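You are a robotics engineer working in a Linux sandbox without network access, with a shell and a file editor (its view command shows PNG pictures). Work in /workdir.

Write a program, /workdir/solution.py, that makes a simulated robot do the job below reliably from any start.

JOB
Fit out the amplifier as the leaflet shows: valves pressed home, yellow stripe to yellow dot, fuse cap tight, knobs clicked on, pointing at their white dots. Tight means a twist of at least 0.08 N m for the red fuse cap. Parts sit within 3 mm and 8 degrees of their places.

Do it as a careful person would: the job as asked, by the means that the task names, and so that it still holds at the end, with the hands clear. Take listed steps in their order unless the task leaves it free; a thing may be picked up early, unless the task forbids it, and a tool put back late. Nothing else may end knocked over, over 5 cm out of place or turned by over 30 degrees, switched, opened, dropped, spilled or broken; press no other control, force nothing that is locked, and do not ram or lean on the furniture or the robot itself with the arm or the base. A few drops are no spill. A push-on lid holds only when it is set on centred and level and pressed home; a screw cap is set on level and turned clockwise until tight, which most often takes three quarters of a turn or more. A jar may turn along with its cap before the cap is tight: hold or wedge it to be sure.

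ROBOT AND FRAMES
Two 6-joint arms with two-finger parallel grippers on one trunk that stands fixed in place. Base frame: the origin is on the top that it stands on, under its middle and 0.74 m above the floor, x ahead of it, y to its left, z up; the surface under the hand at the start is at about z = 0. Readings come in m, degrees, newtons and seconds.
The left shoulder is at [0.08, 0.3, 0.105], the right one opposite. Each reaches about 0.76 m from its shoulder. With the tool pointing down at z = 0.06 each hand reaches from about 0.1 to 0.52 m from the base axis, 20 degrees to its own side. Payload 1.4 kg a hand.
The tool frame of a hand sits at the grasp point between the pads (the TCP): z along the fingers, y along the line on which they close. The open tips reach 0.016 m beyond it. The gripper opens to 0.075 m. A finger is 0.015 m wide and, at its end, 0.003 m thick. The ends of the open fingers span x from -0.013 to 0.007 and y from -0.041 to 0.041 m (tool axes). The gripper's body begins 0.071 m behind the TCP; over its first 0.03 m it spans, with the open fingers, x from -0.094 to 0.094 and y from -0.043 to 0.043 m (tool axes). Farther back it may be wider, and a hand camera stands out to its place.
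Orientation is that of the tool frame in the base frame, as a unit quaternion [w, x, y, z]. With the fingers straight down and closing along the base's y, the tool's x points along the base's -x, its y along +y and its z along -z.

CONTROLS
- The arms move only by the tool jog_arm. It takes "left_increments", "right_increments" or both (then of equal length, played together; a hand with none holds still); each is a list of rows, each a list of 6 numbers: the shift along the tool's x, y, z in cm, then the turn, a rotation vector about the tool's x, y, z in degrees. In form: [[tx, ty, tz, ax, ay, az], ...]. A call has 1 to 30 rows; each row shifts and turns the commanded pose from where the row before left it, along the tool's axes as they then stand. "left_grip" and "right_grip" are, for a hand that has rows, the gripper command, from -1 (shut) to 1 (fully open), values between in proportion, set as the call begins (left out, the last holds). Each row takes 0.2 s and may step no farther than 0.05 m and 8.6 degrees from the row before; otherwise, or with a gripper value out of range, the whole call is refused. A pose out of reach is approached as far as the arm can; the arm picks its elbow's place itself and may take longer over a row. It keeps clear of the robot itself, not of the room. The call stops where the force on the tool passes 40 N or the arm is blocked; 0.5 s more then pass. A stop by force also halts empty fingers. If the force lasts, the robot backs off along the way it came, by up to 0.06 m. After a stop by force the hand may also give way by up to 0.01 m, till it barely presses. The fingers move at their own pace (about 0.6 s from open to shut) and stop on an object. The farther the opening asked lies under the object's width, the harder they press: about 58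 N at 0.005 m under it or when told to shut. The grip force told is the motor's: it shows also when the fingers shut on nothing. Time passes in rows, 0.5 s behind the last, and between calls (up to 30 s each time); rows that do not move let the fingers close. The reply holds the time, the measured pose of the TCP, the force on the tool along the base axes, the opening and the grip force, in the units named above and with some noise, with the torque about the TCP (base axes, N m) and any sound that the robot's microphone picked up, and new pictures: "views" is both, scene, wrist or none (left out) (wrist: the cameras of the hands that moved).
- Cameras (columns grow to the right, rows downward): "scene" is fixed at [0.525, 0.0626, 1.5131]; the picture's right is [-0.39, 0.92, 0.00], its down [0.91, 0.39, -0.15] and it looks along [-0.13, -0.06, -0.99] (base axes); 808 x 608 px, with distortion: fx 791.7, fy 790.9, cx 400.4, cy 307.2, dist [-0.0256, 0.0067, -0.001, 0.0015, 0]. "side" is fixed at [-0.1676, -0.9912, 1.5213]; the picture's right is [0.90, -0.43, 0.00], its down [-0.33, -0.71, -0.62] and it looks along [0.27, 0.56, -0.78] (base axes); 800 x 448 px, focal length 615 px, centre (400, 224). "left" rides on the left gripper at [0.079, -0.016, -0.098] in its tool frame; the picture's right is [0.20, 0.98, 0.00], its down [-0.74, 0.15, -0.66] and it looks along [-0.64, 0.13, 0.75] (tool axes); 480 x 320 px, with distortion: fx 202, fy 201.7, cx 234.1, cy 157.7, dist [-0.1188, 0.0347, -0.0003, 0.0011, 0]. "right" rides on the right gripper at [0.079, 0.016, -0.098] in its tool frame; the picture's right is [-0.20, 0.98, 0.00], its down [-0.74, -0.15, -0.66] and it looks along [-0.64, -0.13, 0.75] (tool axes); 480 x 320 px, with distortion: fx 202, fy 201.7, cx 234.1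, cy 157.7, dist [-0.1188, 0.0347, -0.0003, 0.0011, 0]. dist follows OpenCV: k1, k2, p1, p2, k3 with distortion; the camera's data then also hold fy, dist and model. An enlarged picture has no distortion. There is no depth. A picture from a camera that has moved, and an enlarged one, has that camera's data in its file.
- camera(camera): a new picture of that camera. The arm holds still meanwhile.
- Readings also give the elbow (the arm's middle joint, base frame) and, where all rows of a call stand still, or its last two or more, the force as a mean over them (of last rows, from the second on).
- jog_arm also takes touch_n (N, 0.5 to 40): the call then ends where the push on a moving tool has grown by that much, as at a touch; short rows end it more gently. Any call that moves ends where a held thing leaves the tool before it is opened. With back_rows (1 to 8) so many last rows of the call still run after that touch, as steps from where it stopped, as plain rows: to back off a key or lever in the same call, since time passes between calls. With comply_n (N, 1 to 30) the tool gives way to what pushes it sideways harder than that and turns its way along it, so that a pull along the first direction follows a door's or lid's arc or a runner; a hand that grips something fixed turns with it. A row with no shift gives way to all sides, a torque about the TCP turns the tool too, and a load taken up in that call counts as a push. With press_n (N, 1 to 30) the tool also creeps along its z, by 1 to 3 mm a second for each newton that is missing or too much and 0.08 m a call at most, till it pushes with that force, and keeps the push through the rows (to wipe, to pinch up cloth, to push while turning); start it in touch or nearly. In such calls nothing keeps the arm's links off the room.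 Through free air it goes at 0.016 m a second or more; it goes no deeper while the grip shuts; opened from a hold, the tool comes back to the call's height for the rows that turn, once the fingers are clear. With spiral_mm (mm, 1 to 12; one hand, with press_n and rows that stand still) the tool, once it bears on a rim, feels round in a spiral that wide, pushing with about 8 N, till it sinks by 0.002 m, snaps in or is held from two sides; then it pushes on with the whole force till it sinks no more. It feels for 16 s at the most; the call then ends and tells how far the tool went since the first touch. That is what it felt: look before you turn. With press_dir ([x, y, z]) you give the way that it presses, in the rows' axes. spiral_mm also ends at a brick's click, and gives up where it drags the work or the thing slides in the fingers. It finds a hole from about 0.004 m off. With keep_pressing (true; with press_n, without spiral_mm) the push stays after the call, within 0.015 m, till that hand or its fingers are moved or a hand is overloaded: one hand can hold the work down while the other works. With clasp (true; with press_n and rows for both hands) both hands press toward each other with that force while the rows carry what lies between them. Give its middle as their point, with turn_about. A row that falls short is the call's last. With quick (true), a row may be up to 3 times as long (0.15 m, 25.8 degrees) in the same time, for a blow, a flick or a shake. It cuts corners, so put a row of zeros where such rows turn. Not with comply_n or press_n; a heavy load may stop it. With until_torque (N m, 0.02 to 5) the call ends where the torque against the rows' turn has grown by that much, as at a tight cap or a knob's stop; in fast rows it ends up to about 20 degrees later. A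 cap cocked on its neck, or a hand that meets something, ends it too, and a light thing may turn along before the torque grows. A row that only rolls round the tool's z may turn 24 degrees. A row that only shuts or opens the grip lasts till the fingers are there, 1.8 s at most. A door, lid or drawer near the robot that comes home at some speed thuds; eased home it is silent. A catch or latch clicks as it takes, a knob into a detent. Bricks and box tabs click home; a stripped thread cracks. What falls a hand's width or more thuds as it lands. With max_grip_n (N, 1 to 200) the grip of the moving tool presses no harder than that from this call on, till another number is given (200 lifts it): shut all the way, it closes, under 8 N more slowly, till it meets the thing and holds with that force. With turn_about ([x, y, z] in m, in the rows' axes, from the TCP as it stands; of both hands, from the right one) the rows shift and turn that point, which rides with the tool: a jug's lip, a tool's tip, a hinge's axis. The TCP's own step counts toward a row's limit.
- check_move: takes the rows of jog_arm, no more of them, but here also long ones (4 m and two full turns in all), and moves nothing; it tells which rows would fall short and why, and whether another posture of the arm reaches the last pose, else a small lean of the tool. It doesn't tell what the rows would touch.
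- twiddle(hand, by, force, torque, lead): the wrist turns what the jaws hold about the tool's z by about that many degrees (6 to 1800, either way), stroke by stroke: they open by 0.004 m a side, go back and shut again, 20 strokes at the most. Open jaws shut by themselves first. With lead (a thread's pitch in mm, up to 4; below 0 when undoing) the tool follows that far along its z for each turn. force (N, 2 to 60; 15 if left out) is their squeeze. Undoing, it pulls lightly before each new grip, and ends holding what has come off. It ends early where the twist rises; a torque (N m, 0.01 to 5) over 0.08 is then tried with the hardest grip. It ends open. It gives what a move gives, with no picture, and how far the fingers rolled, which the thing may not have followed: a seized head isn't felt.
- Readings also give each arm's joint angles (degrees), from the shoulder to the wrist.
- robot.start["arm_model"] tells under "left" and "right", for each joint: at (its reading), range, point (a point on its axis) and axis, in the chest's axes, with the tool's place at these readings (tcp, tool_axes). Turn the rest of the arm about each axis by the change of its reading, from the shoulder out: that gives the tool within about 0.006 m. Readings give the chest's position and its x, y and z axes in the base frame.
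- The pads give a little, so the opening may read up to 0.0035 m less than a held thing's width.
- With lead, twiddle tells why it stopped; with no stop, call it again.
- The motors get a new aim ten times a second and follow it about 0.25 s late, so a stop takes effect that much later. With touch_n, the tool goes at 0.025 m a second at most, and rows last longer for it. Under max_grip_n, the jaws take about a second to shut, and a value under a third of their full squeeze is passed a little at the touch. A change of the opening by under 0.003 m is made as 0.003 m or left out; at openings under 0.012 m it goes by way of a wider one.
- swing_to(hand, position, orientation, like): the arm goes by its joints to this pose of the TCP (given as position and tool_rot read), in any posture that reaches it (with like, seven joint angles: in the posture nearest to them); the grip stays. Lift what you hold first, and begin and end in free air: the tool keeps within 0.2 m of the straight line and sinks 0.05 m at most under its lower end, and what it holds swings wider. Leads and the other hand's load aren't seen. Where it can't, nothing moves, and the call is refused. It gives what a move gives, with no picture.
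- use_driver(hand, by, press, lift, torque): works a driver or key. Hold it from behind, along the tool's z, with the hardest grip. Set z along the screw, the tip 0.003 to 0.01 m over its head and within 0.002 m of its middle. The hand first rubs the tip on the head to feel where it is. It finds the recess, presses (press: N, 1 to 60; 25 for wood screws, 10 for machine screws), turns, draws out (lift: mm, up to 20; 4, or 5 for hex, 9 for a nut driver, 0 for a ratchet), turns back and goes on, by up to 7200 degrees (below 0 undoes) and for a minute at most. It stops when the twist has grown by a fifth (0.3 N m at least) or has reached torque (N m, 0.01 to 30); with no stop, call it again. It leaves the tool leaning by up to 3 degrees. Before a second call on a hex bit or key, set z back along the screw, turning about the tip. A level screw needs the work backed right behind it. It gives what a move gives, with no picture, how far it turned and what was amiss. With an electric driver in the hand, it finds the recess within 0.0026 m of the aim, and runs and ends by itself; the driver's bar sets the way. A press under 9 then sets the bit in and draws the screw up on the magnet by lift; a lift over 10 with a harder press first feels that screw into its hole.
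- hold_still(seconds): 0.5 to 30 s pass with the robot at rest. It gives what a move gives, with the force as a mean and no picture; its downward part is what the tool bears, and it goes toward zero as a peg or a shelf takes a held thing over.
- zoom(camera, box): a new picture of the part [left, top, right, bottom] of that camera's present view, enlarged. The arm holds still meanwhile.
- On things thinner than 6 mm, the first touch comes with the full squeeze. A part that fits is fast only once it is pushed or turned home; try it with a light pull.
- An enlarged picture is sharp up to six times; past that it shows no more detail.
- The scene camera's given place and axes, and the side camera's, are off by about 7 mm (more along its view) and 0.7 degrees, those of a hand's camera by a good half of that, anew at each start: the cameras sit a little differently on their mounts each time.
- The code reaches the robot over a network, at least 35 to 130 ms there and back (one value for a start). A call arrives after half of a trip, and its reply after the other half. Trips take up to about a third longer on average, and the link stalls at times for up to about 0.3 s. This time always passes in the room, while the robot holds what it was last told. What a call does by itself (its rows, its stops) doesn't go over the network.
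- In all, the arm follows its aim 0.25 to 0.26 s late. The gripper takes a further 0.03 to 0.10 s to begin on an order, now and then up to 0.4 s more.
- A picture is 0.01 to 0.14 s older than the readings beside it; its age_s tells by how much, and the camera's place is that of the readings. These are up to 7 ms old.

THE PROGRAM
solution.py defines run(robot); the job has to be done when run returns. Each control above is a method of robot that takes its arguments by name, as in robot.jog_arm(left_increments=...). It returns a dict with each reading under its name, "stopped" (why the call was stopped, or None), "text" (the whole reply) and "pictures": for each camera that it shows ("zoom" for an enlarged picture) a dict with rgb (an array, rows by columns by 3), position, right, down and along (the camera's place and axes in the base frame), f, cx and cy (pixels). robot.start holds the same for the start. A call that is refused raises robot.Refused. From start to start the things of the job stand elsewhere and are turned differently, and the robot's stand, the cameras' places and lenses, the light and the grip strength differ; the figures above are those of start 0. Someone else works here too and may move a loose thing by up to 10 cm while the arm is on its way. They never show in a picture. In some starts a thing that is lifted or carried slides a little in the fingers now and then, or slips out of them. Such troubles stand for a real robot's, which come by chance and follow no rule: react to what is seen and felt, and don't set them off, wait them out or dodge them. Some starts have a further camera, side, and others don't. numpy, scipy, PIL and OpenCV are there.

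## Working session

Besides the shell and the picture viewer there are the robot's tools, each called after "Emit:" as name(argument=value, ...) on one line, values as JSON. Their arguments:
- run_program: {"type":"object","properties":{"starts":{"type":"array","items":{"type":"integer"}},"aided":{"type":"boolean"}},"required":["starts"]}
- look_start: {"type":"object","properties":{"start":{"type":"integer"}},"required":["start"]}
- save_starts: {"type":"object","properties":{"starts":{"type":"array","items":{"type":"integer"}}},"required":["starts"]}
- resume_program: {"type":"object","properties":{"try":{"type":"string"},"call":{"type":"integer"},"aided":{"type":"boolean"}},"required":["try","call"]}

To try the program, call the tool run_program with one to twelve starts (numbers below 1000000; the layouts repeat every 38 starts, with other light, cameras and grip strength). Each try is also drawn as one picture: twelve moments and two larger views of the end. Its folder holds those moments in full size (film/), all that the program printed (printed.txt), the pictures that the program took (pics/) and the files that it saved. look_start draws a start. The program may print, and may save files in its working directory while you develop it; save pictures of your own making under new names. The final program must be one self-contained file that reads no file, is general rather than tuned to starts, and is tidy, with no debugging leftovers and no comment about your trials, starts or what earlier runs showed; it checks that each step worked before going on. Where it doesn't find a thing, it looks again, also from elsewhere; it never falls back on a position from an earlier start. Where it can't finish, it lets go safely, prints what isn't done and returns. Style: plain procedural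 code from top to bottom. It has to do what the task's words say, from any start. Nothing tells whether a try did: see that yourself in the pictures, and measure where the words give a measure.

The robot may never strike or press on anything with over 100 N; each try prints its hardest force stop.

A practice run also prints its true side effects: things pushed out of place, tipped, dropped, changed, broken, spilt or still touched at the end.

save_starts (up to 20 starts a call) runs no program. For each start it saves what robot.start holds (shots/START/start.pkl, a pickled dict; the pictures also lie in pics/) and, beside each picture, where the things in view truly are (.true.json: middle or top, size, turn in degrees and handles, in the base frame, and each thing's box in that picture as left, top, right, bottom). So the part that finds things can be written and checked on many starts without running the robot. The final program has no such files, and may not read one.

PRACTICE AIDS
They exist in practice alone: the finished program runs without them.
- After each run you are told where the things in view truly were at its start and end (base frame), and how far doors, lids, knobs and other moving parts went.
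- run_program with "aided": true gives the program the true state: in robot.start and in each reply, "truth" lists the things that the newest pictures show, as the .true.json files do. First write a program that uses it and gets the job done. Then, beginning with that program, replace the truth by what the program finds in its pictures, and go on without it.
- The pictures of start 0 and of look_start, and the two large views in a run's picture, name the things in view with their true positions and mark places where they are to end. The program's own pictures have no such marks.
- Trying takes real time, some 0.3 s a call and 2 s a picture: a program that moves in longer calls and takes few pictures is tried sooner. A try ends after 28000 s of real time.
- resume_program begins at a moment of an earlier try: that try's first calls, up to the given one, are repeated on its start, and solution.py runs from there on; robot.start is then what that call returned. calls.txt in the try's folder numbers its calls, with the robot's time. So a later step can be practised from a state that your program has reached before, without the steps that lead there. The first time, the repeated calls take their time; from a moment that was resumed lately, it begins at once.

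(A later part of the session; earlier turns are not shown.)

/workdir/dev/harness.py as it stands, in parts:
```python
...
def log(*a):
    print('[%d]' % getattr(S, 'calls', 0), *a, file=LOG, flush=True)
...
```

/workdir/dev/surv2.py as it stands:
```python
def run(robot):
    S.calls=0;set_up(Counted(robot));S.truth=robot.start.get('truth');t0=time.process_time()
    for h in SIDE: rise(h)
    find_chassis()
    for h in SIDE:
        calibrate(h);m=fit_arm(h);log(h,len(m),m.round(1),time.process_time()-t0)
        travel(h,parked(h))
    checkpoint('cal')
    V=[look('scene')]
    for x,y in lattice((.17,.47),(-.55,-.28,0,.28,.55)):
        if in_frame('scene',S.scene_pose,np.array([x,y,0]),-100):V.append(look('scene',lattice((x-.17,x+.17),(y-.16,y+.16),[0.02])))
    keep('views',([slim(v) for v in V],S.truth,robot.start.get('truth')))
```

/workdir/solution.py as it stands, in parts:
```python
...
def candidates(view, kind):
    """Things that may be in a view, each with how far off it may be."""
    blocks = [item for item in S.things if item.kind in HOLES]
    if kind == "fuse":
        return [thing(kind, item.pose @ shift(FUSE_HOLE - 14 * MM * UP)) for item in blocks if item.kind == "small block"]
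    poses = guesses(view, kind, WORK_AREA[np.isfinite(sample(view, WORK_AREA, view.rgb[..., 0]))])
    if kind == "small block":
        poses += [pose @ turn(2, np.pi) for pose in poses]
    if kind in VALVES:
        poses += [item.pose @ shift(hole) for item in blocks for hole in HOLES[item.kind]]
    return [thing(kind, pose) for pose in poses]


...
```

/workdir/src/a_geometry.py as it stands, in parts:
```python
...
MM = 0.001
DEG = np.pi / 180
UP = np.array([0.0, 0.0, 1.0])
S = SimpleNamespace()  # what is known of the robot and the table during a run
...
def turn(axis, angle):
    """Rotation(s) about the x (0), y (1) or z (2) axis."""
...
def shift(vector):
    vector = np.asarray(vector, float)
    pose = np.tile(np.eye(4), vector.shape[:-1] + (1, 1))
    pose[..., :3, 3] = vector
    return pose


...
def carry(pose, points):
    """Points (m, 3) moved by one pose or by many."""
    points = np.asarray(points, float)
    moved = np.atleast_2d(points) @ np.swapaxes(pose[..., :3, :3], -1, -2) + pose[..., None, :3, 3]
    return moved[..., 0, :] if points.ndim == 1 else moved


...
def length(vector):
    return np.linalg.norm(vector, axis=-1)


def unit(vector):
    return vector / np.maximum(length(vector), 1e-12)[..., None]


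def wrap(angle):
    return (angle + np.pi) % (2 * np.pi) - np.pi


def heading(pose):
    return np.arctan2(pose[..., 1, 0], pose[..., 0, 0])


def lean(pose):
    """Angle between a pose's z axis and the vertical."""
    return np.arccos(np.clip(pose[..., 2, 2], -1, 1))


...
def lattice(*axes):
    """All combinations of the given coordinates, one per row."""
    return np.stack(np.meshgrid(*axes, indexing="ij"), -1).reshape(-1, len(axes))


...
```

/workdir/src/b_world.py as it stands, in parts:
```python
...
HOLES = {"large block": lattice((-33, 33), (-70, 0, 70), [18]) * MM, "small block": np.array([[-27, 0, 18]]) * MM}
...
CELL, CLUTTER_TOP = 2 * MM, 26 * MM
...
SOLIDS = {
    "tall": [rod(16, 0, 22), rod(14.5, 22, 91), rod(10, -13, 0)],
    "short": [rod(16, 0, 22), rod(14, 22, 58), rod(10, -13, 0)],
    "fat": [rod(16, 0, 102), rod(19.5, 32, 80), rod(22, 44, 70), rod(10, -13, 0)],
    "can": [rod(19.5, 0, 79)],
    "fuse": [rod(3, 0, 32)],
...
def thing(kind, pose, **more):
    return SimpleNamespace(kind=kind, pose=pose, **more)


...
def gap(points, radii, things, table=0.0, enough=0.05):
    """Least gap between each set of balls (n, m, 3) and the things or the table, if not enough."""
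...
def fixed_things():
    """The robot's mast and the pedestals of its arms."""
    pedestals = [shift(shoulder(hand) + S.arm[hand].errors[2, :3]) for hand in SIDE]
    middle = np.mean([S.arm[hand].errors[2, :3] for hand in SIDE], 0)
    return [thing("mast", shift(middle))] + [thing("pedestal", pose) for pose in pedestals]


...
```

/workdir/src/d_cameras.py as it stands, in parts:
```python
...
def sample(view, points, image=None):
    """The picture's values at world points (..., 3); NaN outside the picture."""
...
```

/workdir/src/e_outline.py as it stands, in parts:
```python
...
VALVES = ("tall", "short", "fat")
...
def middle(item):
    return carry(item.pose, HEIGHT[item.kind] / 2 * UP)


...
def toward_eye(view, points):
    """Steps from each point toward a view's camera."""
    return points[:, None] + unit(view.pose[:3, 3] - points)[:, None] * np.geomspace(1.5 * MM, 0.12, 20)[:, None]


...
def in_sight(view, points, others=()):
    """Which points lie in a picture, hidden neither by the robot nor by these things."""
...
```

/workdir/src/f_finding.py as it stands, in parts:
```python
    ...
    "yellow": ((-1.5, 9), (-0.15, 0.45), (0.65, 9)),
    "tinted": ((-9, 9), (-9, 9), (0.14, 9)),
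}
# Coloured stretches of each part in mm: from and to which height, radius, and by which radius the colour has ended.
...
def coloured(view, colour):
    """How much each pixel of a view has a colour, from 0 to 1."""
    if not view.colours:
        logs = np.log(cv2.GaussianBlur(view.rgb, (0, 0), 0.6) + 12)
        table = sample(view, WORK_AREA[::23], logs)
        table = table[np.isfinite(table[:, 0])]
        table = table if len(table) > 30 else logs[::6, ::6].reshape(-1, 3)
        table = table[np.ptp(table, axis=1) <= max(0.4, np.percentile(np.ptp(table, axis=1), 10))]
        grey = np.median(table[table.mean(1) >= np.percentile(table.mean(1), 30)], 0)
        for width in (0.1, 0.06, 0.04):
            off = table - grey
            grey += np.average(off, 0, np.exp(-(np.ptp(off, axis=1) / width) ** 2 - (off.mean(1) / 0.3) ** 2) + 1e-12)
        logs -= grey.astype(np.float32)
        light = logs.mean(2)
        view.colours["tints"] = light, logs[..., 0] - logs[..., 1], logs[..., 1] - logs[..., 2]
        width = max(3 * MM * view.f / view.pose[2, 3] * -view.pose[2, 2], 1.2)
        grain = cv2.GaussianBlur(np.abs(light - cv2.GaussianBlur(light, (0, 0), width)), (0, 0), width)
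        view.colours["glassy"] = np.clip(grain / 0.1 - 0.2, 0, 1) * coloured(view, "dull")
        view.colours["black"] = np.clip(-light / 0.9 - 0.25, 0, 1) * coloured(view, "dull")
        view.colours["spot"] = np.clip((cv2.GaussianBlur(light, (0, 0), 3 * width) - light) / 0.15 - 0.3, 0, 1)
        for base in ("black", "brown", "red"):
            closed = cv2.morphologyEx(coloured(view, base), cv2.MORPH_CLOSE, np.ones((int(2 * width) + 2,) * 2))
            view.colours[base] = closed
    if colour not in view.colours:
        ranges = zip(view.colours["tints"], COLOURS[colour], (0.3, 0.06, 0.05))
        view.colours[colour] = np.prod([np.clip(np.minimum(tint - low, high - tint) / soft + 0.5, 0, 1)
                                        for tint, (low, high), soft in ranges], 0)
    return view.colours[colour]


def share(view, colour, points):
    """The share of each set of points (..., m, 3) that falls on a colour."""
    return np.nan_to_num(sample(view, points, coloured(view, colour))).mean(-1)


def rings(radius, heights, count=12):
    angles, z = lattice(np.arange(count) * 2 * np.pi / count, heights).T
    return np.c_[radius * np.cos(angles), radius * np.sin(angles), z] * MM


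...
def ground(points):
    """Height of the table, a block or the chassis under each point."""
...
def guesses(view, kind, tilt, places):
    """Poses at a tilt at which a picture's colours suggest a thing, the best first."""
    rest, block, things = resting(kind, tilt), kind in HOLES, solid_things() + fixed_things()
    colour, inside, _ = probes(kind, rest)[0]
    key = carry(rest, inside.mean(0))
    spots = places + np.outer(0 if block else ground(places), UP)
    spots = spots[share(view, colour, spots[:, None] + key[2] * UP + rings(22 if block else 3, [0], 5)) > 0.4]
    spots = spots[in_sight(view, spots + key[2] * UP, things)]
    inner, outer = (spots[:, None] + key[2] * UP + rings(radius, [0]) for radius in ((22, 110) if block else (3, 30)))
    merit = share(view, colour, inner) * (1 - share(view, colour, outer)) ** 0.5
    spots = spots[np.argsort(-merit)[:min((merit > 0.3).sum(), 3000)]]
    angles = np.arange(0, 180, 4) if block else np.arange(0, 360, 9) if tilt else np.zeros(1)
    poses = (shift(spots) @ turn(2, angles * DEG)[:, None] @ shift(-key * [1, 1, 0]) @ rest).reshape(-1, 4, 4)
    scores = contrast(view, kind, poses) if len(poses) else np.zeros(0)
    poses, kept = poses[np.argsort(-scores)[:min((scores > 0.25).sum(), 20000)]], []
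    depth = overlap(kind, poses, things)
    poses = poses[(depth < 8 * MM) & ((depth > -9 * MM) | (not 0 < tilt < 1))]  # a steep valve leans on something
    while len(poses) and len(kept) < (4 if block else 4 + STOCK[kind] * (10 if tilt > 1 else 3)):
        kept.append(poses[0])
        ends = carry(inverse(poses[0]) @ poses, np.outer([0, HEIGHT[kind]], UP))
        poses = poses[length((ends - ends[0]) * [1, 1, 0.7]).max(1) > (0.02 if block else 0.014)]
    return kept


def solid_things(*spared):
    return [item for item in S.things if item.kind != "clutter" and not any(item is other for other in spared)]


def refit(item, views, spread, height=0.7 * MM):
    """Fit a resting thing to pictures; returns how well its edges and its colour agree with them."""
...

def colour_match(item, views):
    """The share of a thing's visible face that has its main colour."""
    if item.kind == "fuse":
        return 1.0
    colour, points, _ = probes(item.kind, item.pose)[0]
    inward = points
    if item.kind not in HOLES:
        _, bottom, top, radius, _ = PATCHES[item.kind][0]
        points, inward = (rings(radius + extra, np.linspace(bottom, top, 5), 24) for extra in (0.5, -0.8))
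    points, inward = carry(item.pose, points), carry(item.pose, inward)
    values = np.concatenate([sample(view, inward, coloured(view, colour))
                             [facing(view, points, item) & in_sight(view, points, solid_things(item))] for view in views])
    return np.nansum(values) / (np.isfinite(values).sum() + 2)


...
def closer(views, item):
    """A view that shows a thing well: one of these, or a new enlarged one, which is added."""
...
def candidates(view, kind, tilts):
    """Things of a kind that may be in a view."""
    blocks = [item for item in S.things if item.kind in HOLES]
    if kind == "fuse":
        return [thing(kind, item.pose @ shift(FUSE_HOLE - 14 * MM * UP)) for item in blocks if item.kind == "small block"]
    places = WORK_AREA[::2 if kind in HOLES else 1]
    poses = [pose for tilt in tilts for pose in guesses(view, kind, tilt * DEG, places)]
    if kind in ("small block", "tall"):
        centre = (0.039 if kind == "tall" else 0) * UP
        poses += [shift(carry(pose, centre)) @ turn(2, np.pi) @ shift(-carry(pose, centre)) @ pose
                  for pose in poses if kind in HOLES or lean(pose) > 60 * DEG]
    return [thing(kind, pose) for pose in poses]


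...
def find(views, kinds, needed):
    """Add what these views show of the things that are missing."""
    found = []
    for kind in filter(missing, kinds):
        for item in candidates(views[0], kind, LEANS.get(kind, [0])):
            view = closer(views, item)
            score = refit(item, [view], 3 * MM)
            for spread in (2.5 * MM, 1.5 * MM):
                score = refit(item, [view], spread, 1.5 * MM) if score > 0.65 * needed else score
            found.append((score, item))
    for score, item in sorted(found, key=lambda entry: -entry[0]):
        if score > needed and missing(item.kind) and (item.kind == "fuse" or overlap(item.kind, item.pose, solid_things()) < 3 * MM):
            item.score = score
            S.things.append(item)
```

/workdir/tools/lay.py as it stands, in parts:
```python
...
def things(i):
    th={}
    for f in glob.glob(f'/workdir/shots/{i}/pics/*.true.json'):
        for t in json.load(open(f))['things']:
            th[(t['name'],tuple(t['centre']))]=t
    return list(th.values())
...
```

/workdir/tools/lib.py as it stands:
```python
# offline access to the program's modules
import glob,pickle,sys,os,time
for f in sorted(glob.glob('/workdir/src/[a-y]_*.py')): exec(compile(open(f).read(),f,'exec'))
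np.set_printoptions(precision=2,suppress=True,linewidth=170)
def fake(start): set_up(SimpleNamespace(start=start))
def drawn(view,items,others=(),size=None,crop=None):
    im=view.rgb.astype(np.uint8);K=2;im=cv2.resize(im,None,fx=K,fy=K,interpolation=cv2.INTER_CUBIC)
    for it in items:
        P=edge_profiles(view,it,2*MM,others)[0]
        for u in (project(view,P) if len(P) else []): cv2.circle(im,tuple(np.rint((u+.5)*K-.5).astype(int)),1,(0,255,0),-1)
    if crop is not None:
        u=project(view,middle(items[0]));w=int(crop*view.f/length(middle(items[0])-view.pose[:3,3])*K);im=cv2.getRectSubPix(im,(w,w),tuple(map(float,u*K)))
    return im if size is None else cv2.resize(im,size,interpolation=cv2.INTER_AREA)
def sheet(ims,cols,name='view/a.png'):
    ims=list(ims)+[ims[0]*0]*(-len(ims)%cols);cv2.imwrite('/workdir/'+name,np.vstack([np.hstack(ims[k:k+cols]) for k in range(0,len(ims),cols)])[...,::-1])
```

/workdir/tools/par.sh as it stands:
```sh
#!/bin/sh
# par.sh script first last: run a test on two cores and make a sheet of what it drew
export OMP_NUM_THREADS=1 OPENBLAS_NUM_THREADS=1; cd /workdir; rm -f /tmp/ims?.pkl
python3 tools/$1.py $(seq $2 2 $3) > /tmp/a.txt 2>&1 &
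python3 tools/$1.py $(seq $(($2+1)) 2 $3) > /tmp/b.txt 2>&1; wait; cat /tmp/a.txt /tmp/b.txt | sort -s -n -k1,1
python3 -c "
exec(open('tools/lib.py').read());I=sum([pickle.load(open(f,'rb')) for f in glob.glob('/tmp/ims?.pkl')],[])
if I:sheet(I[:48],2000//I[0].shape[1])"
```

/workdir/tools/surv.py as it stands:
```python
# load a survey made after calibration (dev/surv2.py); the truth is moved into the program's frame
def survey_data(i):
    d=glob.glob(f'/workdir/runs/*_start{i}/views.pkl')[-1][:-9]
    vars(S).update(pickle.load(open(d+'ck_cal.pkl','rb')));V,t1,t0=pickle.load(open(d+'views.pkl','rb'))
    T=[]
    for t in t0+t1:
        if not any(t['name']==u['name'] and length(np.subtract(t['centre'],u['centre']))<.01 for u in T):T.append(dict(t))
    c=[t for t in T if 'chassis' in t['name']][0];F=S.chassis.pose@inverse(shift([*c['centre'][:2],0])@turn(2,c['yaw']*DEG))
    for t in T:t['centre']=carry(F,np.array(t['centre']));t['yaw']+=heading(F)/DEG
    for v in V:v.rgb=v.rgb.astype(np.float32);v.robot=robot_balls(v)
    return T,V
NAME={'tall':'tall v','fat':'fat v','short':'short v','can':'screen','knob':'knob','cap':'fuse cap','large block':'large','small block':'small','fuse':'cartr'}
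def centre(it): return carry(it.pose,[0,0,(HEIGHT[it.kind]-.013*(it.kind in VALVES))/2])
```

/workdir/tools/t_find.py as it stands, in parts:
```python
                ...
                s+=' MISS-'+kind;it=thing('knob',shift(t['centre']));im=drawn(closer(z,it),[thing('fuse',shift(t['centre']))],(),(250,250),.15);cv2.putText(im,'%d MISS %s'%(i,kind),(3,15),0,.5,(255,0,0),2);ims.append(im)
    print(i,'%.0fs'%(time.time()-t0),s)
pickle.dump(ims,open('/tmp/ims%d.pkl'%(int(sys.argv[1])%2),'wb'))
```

View /workdir/view/a.png

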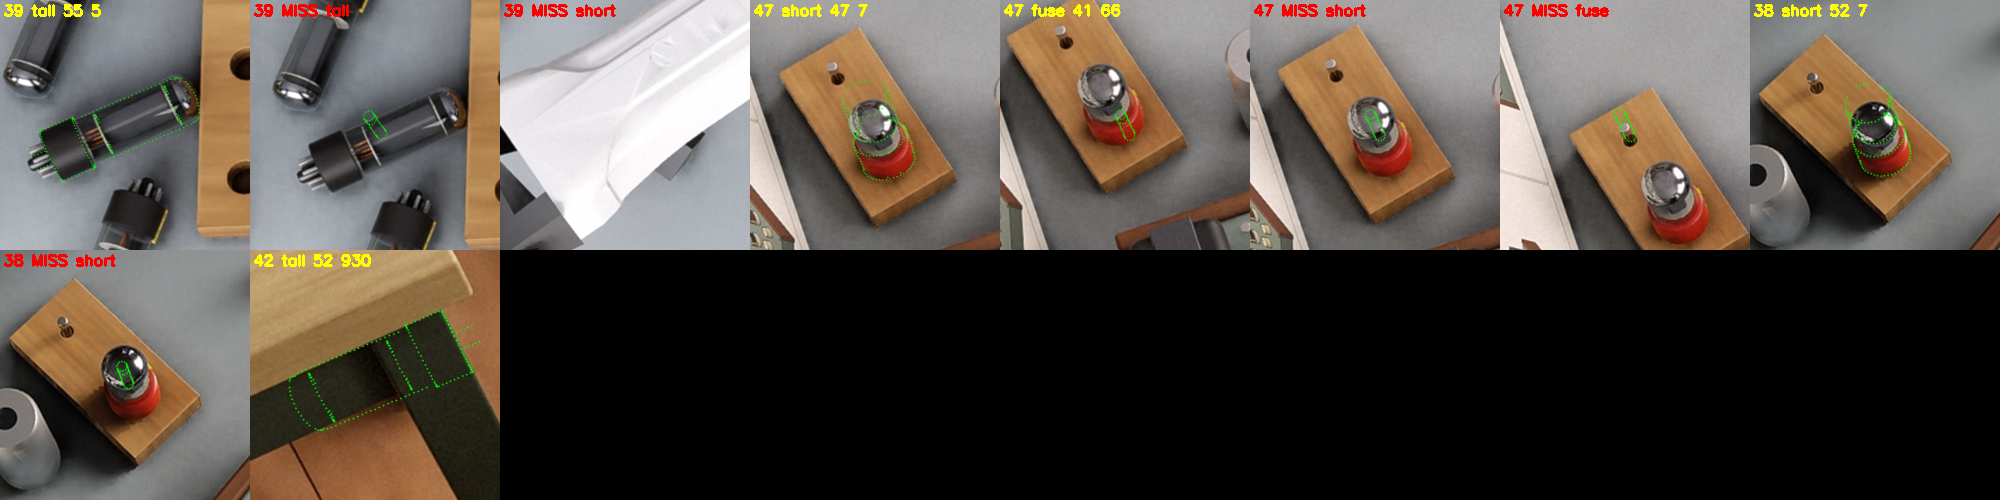

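```bash
cd /workdir && export OMP_NUM_THREADS=1 OPENBLAS_NUM_THREADS=1 && python3 - <<'E'
s=open('src/f_finding.py').read()
s=s.replace('''    spots = places + np.outer(0 if block else ground(places), UP)
''','''    steep = 0 < tilt < 60 * DEG
    spots = places + np.outer(0 if block or steep else ground(places), UP)
''')
s=s.replace("((depth > -9 * MM) | (not 0 < tilt < 1))]","((depth > -9 * MM) | (not steep))]")
s=s.replace('''    if kind in ("small block", "tall"):
        centre = (0.039 if kind == "tall" else 0) * UP
        poses += [shift(carry(pose, centre)) @ turn(2, np.pi) @ shift(-carry(pose, centre)) @ pose
                  for pose in poses if kind in HOLES or lean(pose) > 60 * DEG]
''','''    if kind == "small block":
        hole = HOLES[kind] + rings(9, [0])
        poses = [min(pose, pose @ turn(2, np.pi), key=lambda p: share(view, "wood", carry(p, hole))) for pose in poses]
    if kind == "tall":  # dark all over, so that its ends are easily mistaken
        poses += [pose @ shift(0.078 * UP) @ turn(0, np.pi) for pose in poses if lean(pose) > 60 * DEG]
''')
s=s.replace('''    "tinted": ((-9, 9), (-9, 9), (0.14, 9)),
''','''    "plain": ((-1.3, 0.6), (-0.1, 0.1), (-0.09, 0.07)),
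''')
s+='''

def map_clutter(view):
    """Map what stands on the table besides the job's own things."""
    origin = shift([0, -0.8, 0])
    shape = np.rint(2 * SOLIDS["clutter"][0][1][:2] / CELL).astype(int)
    cells = carry(origin, lattice(np.arange(shape[0]), np.arange(shape[1]), [0]) * CELL)
    taken = np.all([sample(view, cells + z * UP, coloured(view, "plain")) < 0.5 for z in (0.002, 0.01, 0.018)], 0)
    for z in (0.002, 0.018):
        steps = toward_eye(view, cells[taken] + z * UP)
        taken[taken] = (gap(steps, 0.0, solid_things(), -1.0, 0.01) > 2 * MM) & in_sight(view, cells[taken] + z * UP)
    taken = ndimage.binary_closing(ndimage.binary_opening(taken.reshape(shape), np.ones((3, 3))), np.ones((7, 7)))
    distance = (ndimage.distance_transform_edt(~taken) - ndimage.distance_transform_edt(taken)) * CELL
    S.things = solid_things() + [thing("clutter", origin, map=distance)]


def measure_spin(item, views):
    """Turn a valve or knob about its axis so that its stripe or pointer lies toward +x; False if none shows."""
    angles = np.arange(0, 360, 1.5) * DEG
    knob = item.kind == "knob"
    line = (lattice(np.linspace(4, 11, 8), [0], [17.8]) if knob else lattice([16.2], [0], np.linspace(2, 19, 8))) * MM
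    points = carry(item.pose @ turn(2, angles), line).reshape(-1, 3)
    total, weight = np.zeros(len(angles)), np.zeros(len(angles))
    for view in views:
        normals = np.tile(item.pose[:3, 2], (len(points), 1)) if knob else np.repeat(
            (item.pose @ turn(2, angles))[:, :3, 0], len(line), 0)
        square = np.maximum((normals * unit(view.pose[:3, 3] - points)).sum(1) + 0.1, 0)
        square = (square * in_sight(view, points, solid_things(item))).reshape(len(angles), -1)
        logs = np.log(np.nan_to_num(sample(view, points)) + 15).reshape(len(angles), -1, 3)
        shade = -logs.mean(2) if knob else logs[..., 1] - logs[..., 2]
        if square.any():
            total += (square * (shade - np.median(shade[square > 0]))).sum(1)
            weight += square.sum(1)
    profile = ndimage.gaussian_filter1d(total / (weight + 0.3), 2, mode="wrap")
    offsets = wrap(angles - angles[profile.argmax()])
    crest = np.maximum(profile - 0.4 * profile.max(), 0) * (np.abs(offsets) < 20 * DEG)
    item.profile = profile.max()
    if profile.max() < 0.35:
        return False
    item.pose = item.pose @ turn(2, angles[profile.argmax()] + np.average(offsets, weights=crest))
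    return True
'''
open('src/f_finding.py','w').write(s)
s=open('tools/t_find.py').read().replace("    print(i,","    map_clutter(z[0]);sp=[(it.kind[0],measure_spin(it,[closer(z,it)]),it) for it in S.things if it.kind in VALVES+('knob',)]\n    for k,ok,it in sp:it.spun=ok\n    pickle.dump(S.things,open(f'data/things{i}.pkl','wb'));s+=' |'+' '.join('%s%d'%(k,it.profile*100)+('(%d)'%(wrap(heading(it.pose)-min(T,key=lambda t:length(t['centre']-centre(it)))['yaw']*DEG)/DEG) if ok and lean(it.pose)<.1 else '') for k,ok,it in sp)\n    print(i,")
open('tools/t_find.py','w').write(s)
E
tools/par.sh t_find 38 49; cat > tools/t_clut.py <<'E'
exec(open('/workdir/tools/lib.py').read());exec(open('/workdir/tools/surv.py').read())
ims=[]
for i in map(int,sys.argv[1:]):
    T,z=survey_data(i);S.things=pickle.load(open(f'data/things{i}.pkl','rb'));map_clutter(z[0]);c=S.things[-1];sh=c.map.shape
    P=carry(c.pose,lattice(np.arange(sh[0]),np.arange(sh[1]),[9])*CELL).reshape(*sh,3);im=np.nan_to_num(sample(z[0],P)).astype(np.uint8)
    e=(c.map<0)&~ndimage.binary_erosion(c.map<0);im[e]=(255,0,255);ims.append(np.ascontiguousarray(im[::-1,::-1][:,:660]))
sheet(ims,3)
E
python3 tools/t_clut.py $(seq 38 49)
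```

```text
38 36s  la70 sm56 ta65 ta56 ta53 ta57 fa58 sh60 sh70 ca73 ca73 fu59 ca69 kn57 kn55 kn55 |t28 s25 f34 k177(90) t7 k157(86) k164(91) s12 t15 t4
39 22s  la54 sm72 ta69 ta56 ta55!5 ta73 fa59 sh63 ca70 ca70 fu61 ca64 kn72 kn72 kn70 MISS-tall MISS-short |k126(89) k109(93) k116(92) t64 s11 t59 t1 t115(-90) f106(-91)
40 21s  la60 sm81 ta67 ta59 ta61 ta59 fa59 sh64 sh46 ca70 ca69 fu61 ca64 kn74 kn72 kn72 |k150(88) k173(89) k172(90) t9 s35 t6 f29 t12 t15 s6
41 20s  la66 sm79 ta60 ta60 ta59 ta58 fa57 sh65 sh64 ca72 ca70 fu66 ca68 kn70 kn69 kn68 |k139(90) k135(88) k132(86) s10 t8 t21 t4 f15 s14 t14
42 25s  la55 sm73 ta64 ta58 ta52!930 ta57 ta57 fa48 sh62 sh59 ca67 ca59 fu59 ca70 kn66 kn65 kn63 |k128(89) k110(88) t15 k119(91) s8 s15 t6 t12 t25 t27 f17
43 21s  la49 sm71 ta62 ta59 ta59 ta61 fa51 sh70 sh52 ca70 ca65 fu63 ca68 kn71 kn69 kn68 |k129(89) s84 k129(88) k124(87) t11 t13 t60 t33 s26 f16
44 23s  la54 sm77 ta70 ta66 ta59 ta52!21 fa66 sh65 sh71 ca76 ca70 fu64 ca67 kn65 kn64 kn61 MISS-tall |t5 f23 t3 s19 k159(89) k154(91) k156(88) t15 t14 s19
45 21s  la66 sm69 ta62 ta56 ta54 ta69 fa51 sh64 sh61 ca70 ca66 fu72 ca65 kn72 kn68 kn68 |k113(90) k109(91) k107(89) s5 t16 s13 t13 t98 t6 f12
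46 22s  la69 sm56 ta63 ta60 ta59 ta75 fa62 sh73 sh67 ca70 ca66 fu66 ca63 kn72 kn70 kn58 |k144(88) k144(88) t4 f12 t4 t6 k155(89) t111(-90) s109(-90) s107(-89)
47 17s  la60 sm41 ta65 ta64 ta60 ta60 fa53 sh56 sh71 ca67 ca67 ca67 kn67 kn66 kn65 MISS-fuse |k105(88) k100(89) k109(88) t13 t49 t11 t8 s90 f7 s6
48 19s  la76 sm52 ta61 ta61 ta60 ta58 fa63 sh60 sh59 ca73 ca70 fu57 ca65 kn69 kn69 kn64 |k156(88) k153(92) k150(89) f20 t4 t48 t4 s6 t5 s35(-84)
49 19s  la64 sm72 ta62 ta59 ta55 ta63 fa51 sh62 sh45 ca72 ca72 fu67 ca67 kn76 kn75 kn68 |k143(89) k146(90) k139(88) s8 t10 t24 t38 f24 t9 s4
```

View /workdir/view/a.png

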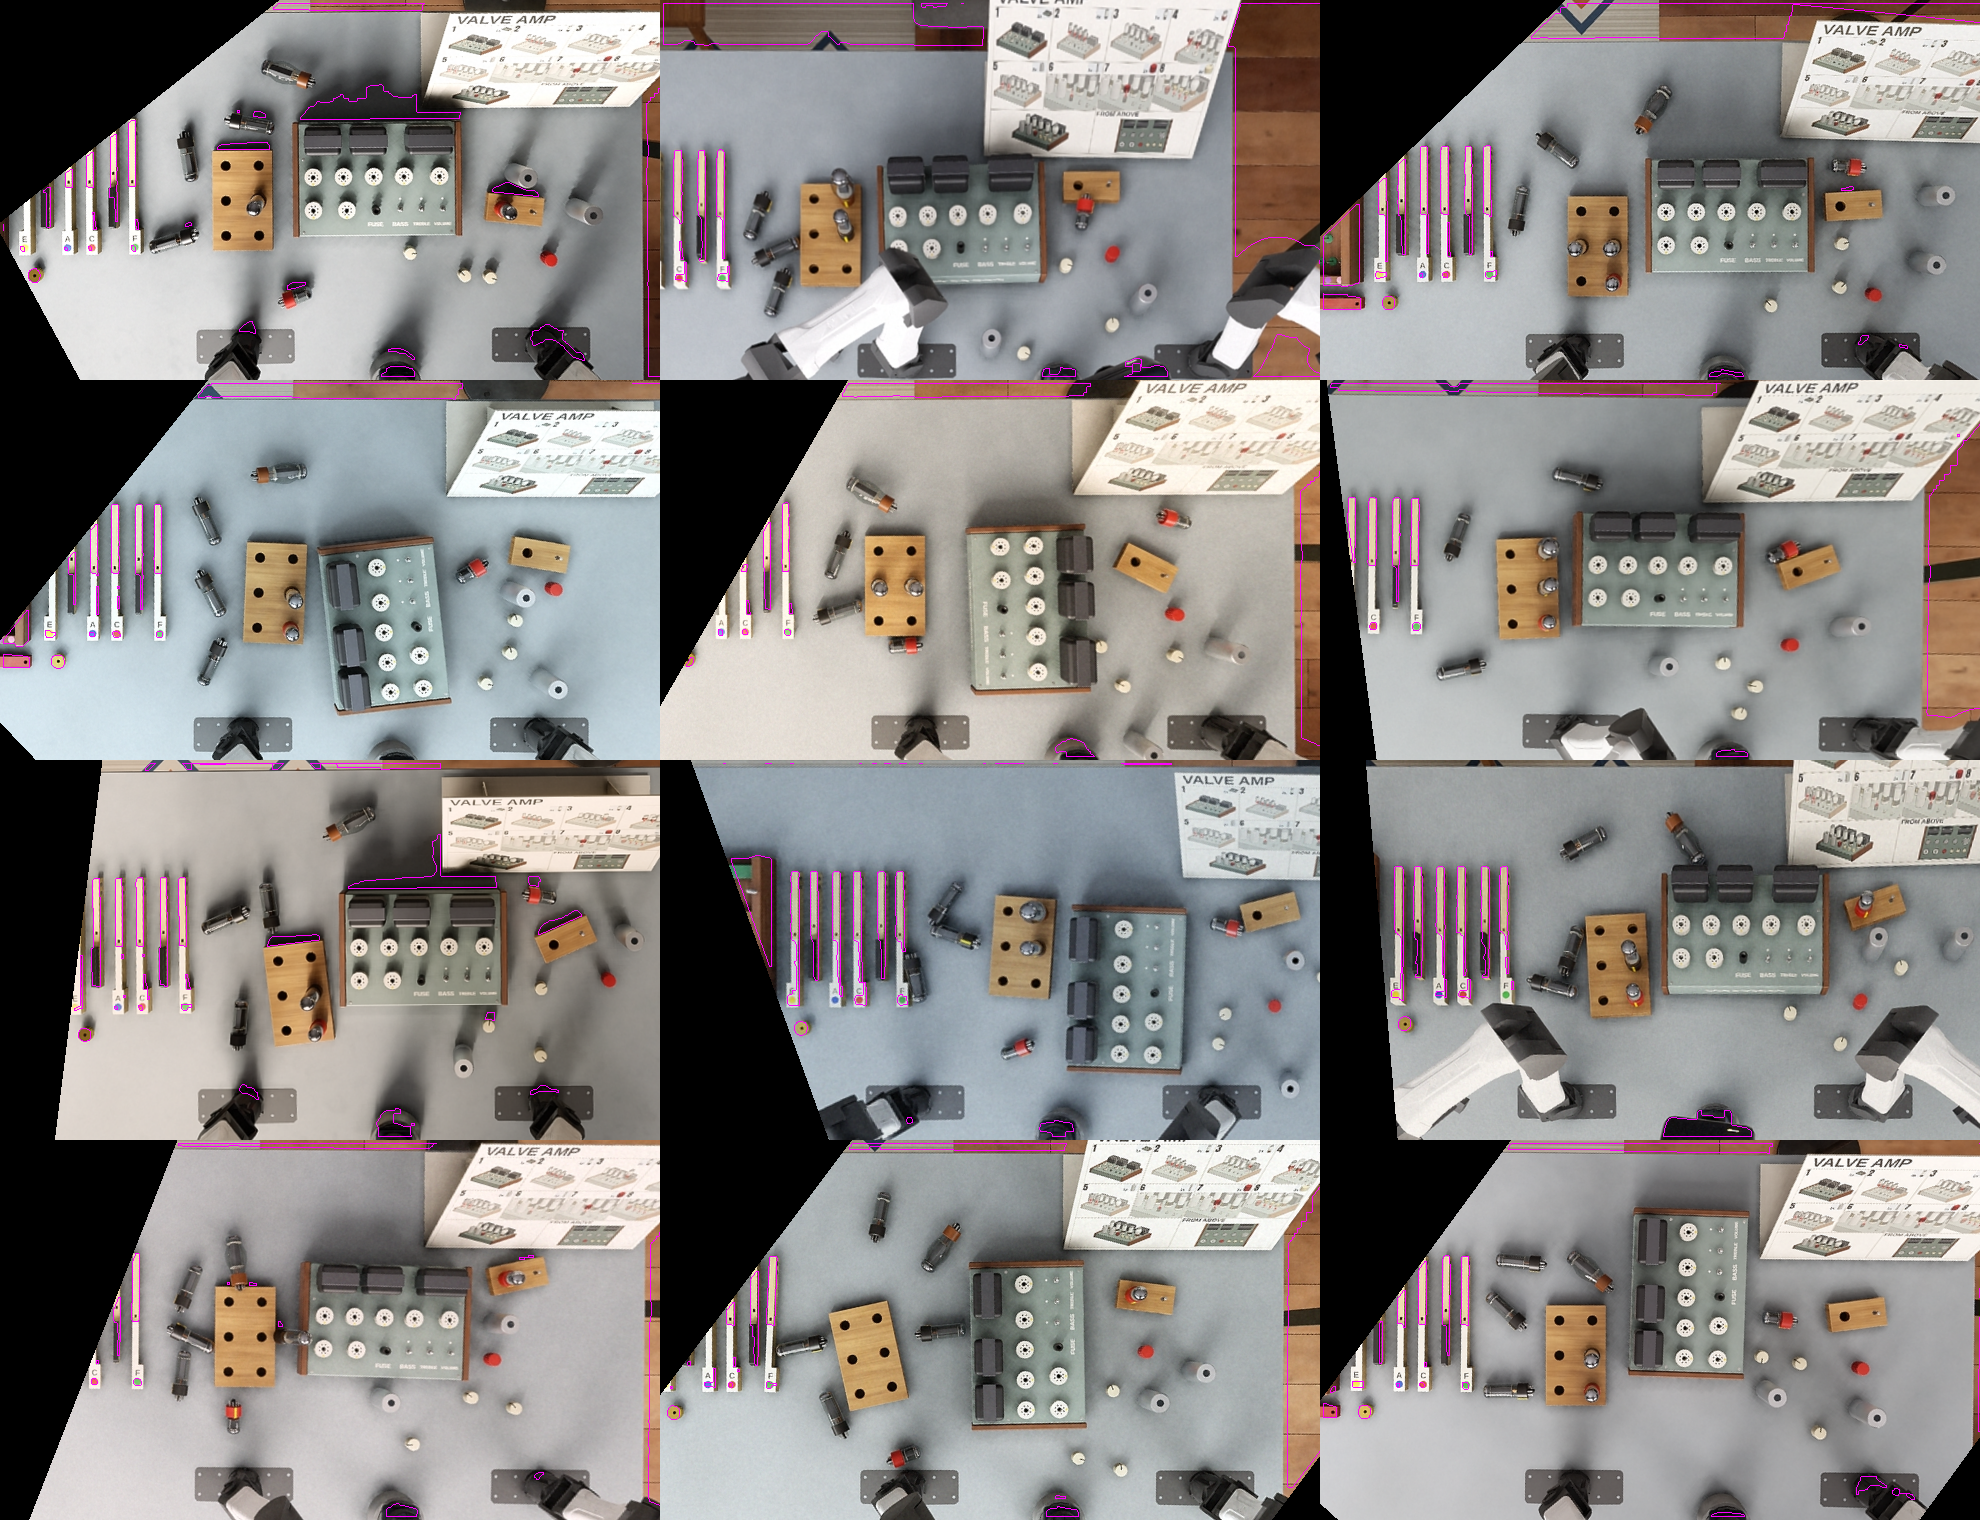

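```bash
cd /workdir && export OMP_NUM_THREADS=1 OPENBLAS_NUM_THREADS=1 && python3 - <<'E'
s=open('src/f_finding.py').read()
s=s.replace('''    "plain": ((-1.3, 0.6), (-0.1, 0.1), (-0.09, 0.07)),
''','''    "plain": ((-9, 9), (-0.2, 0.16), (-0.2, 0.14)),
''')
s=s.replace('''        for base in ("black", "brown", "red"):
            closed = cv2.morphologyEx(coloured(view, base), cv2.MORPH_CLOSE, np.ones((int(2 * width) + 2,) * 2))
            view.colours[base] = closed
''','''        raised = cv2.morphologyEx(light, cv2.MORPH_TOPHAT, np.ones((int(6 * width) * 2 + 1,) * 2))
        view.colours["table"] = coloured(view, "plain") * ((raised < 0.2) | (light < 0.1))
        for base in ("black", "brown", "red"):  # closed over the stripe and over highlights
            view.colours[base] = cv2.morphologyEx(coloured(view, base), cv2.MORPH_CLOSE, np.ones((int(width) * 2 + 3,) * 2))
''')
s=s.replace('''coloured(view, "plain")) < 0.5 for z in (0.002, 0.01, 0.018)], 0)''','''coloured(view, "table")) < 0.5 for z in (0.006, 0.018)], 0)''')
s=s.replace("gap(steps, 0.0, solid_things(), -1.0, 0.01) > 2 * MM)","gap(steps, 0.0, solid_things() + fixed_things(), -1.0, 0.01) > 4 * MM)")
s=s.replace('np.ones((3, 3))), np.ones((7, 7)))','np.ones((3, 3))), np.ones((19, 19)))')
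s=s.replace('''def colour_match(''','''def settle(item, views, spread):
    """Refit a thing from several starts round about and keep the best."""
    offsets = np.vstack([np.zeros(3), rings(3 * spread / MM, [0], 6)])
    trials = [thing(item.kind, shift(offset) @ item.pose, stands_for=item) for offset in offsets]
    scores = [refit(trial, views, spread) for trial in trials]
    item.pose = trials[np.argmax(scores)].pose
    return refit(item, views, 1.5 * MM, 1.5 * MM)


def colour_match(''')
s=s.replace('''    return [item for item in S.things if item.kind != "clutter" and not any(item is other for other in spared)]
''','''    spared = [getattr(item, "stands_for", item) for item in spared]
    return [item for item in S.things if item.kind != "clutter" and not any(item is other for other in spared)]
''')
s=s.replace('''            score = refit(item, [view], 3 * MM)
            for spread in (2.5 * MM, 1.5 * MM):
                score = refit(item, [view], spread, 1.5 * MM) if score > 0.65 * needed else score
            found.append((score, item))
''','''            score = refit(item, [view], 3 * MM)
            known = any(other.kind == kind and length(middle(other) - middle(item)) < 4 * MM and best > score
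                        for best, other in found)
            if score > 0.4 and not known:
                found.append((settle(item, [view], 3 * MM), item))
''')
open('src/f_finding.py','w').write(s)
E
tools/par.sh t_find 38 49 | cut -d'|' -f1; python3 tools/t_clut.py 38 39 44 45 46 48;  python3 -m cProfile -s tottime tools/t_find.py 47 | head -22 | cut -c1-150
```

```text
38 24s  la69 sm56 ta65 ta57 ta56 ta50!12 fa58 sh55 sh70 ca73 ca73 fu59 ca69 kn58 kn55 kn55 MISS-tall 
39 24s  la54 sm72 ta69 ta56 ta55 ta73 fa59 sh63 ca70 ca70 fu61 ca64 kn72 kn72 kn70 MISS-short 
40 22s  la60 sm81 ta66 ta59 ta60 ta58 fa59 sh64 sh46 ca70 ca69 fu62 ca63 kn74 kn72 kn72 
41 22s  la66 sm79 ta60 ta60 ta59 ta58 fa56 sh64 sh64 ca72 ca70 fu66 ca68 kn70 kn69 kn68 
42 31s  la55 sm73 ta64 ta58 ta52!930 ta57 ta56 fa48 sh62 sh59 ca67 ca59 fu59 ca69 kn66 kn64 kn63 
43 24s  la49 sm71 ta62 ta60 ta59 ta61 fa51 sh70 sh52 ca70 ca65 fu63 ca68 kn71 kn69 kn67 
44 29s  la54 sm77 ta70 ta66 ta59 ta66 fa66 sh65 sh71 ca76 ca70 fu64 ca67 kn65 kn64 kn61 
45 29s  la66 sm69 ta68 ta56 ta54 ta52!264 ta61 fa51 sh63 sh61 ca70 ca66 fu72 ca65 kn72 kn68 kn68 
46 27s  la69 sm56 ta63 ta59 ta56 ta74 fa61 sh73 sh67 ca70 ca66 fu66 ca63 kn72 kn70 kn58 
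47 24s  la60 sm52 ta64 ta64 ta60 ta60 fa53 sh56 sh72 ca67 ca67 fu65 ca67 kn67 kn66 kn65 
48 27s  la76 sm52 ta61 ta61 ta60 ta58 fa63 sh60 sh59 ca73 ca70 fu58 ca65 kn69 kn69 kn65 
49 25s  la64 sm72 ta62 ta58 ta55 ta64 fa53 sh63 sh48 ca72 ca72 fu67 ca67 kn76 kn75 kn68 
47 23s  la60 sm52 ta64 ta64 ta60 ta60 fa53 sh56 sh72 ca67 ca67 fu65 ca67 kn67 kn66 kn65 |k105(88) k100(89) k109(88) t13 t50 t11 t8 s90 f7 s5
         5113388 function calls (5095586 primitive calls) in 23.983 seconds

   Ordered by: internal time

   ncalls  tottime  percall  cumtime  percall filename:lineno(function)
     6920    2.821    0.000    4.673    0.001 d_cameras.py:68(project)
    30394    2.809    0.000    2.923    0.000 a_geometry.py:60(carry)
      768    2.741    0.004    3.993    0.005 e_outline.py:177(best_step)
     1924    1.699    0.001   12.383    0.006 e_outline.py:124(edge_profiles)
   120539    1.243    0.000    1.243    0.000 {method 'reduce' of 'numpy.ufunc' objects}
     5771    1.198    0.000    1.198    0.000 {built-in method scipy.ndimage._nd_image.correlate1d}
     2328    1.040    0.000    2.298    0.001 e_outline.py:111(in_sight)
     3193    0.926    0.000    1.135    0.000 b_world.py:59(solid_distance)
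     2412    0.892    0.000    0.892    0.000 {remap}
    11128    0.613    0.000    0.644    0.000 _methods.py:98(_clip)
    23308    0.450    0.000    0.624    0.000 _index_tricks_impl.py:344(__getitem__)
     4619    0.448    0.000    0.824    0.000 e_outline.py:101(toward_eye)
     2345    0.369    0.000    1.002    0.000 b_world.py:82(gap)
    63966    0.356    0.000    0.356    0.000 {method 'astype' of 'numpy.ndarray' objects}
       12    0.306    0.025    3.816    0.318 f_finding.py:112(guesses)
     1804    0.223    0.000    1.577    0.001 e_outline.py:65(round_edges)
```

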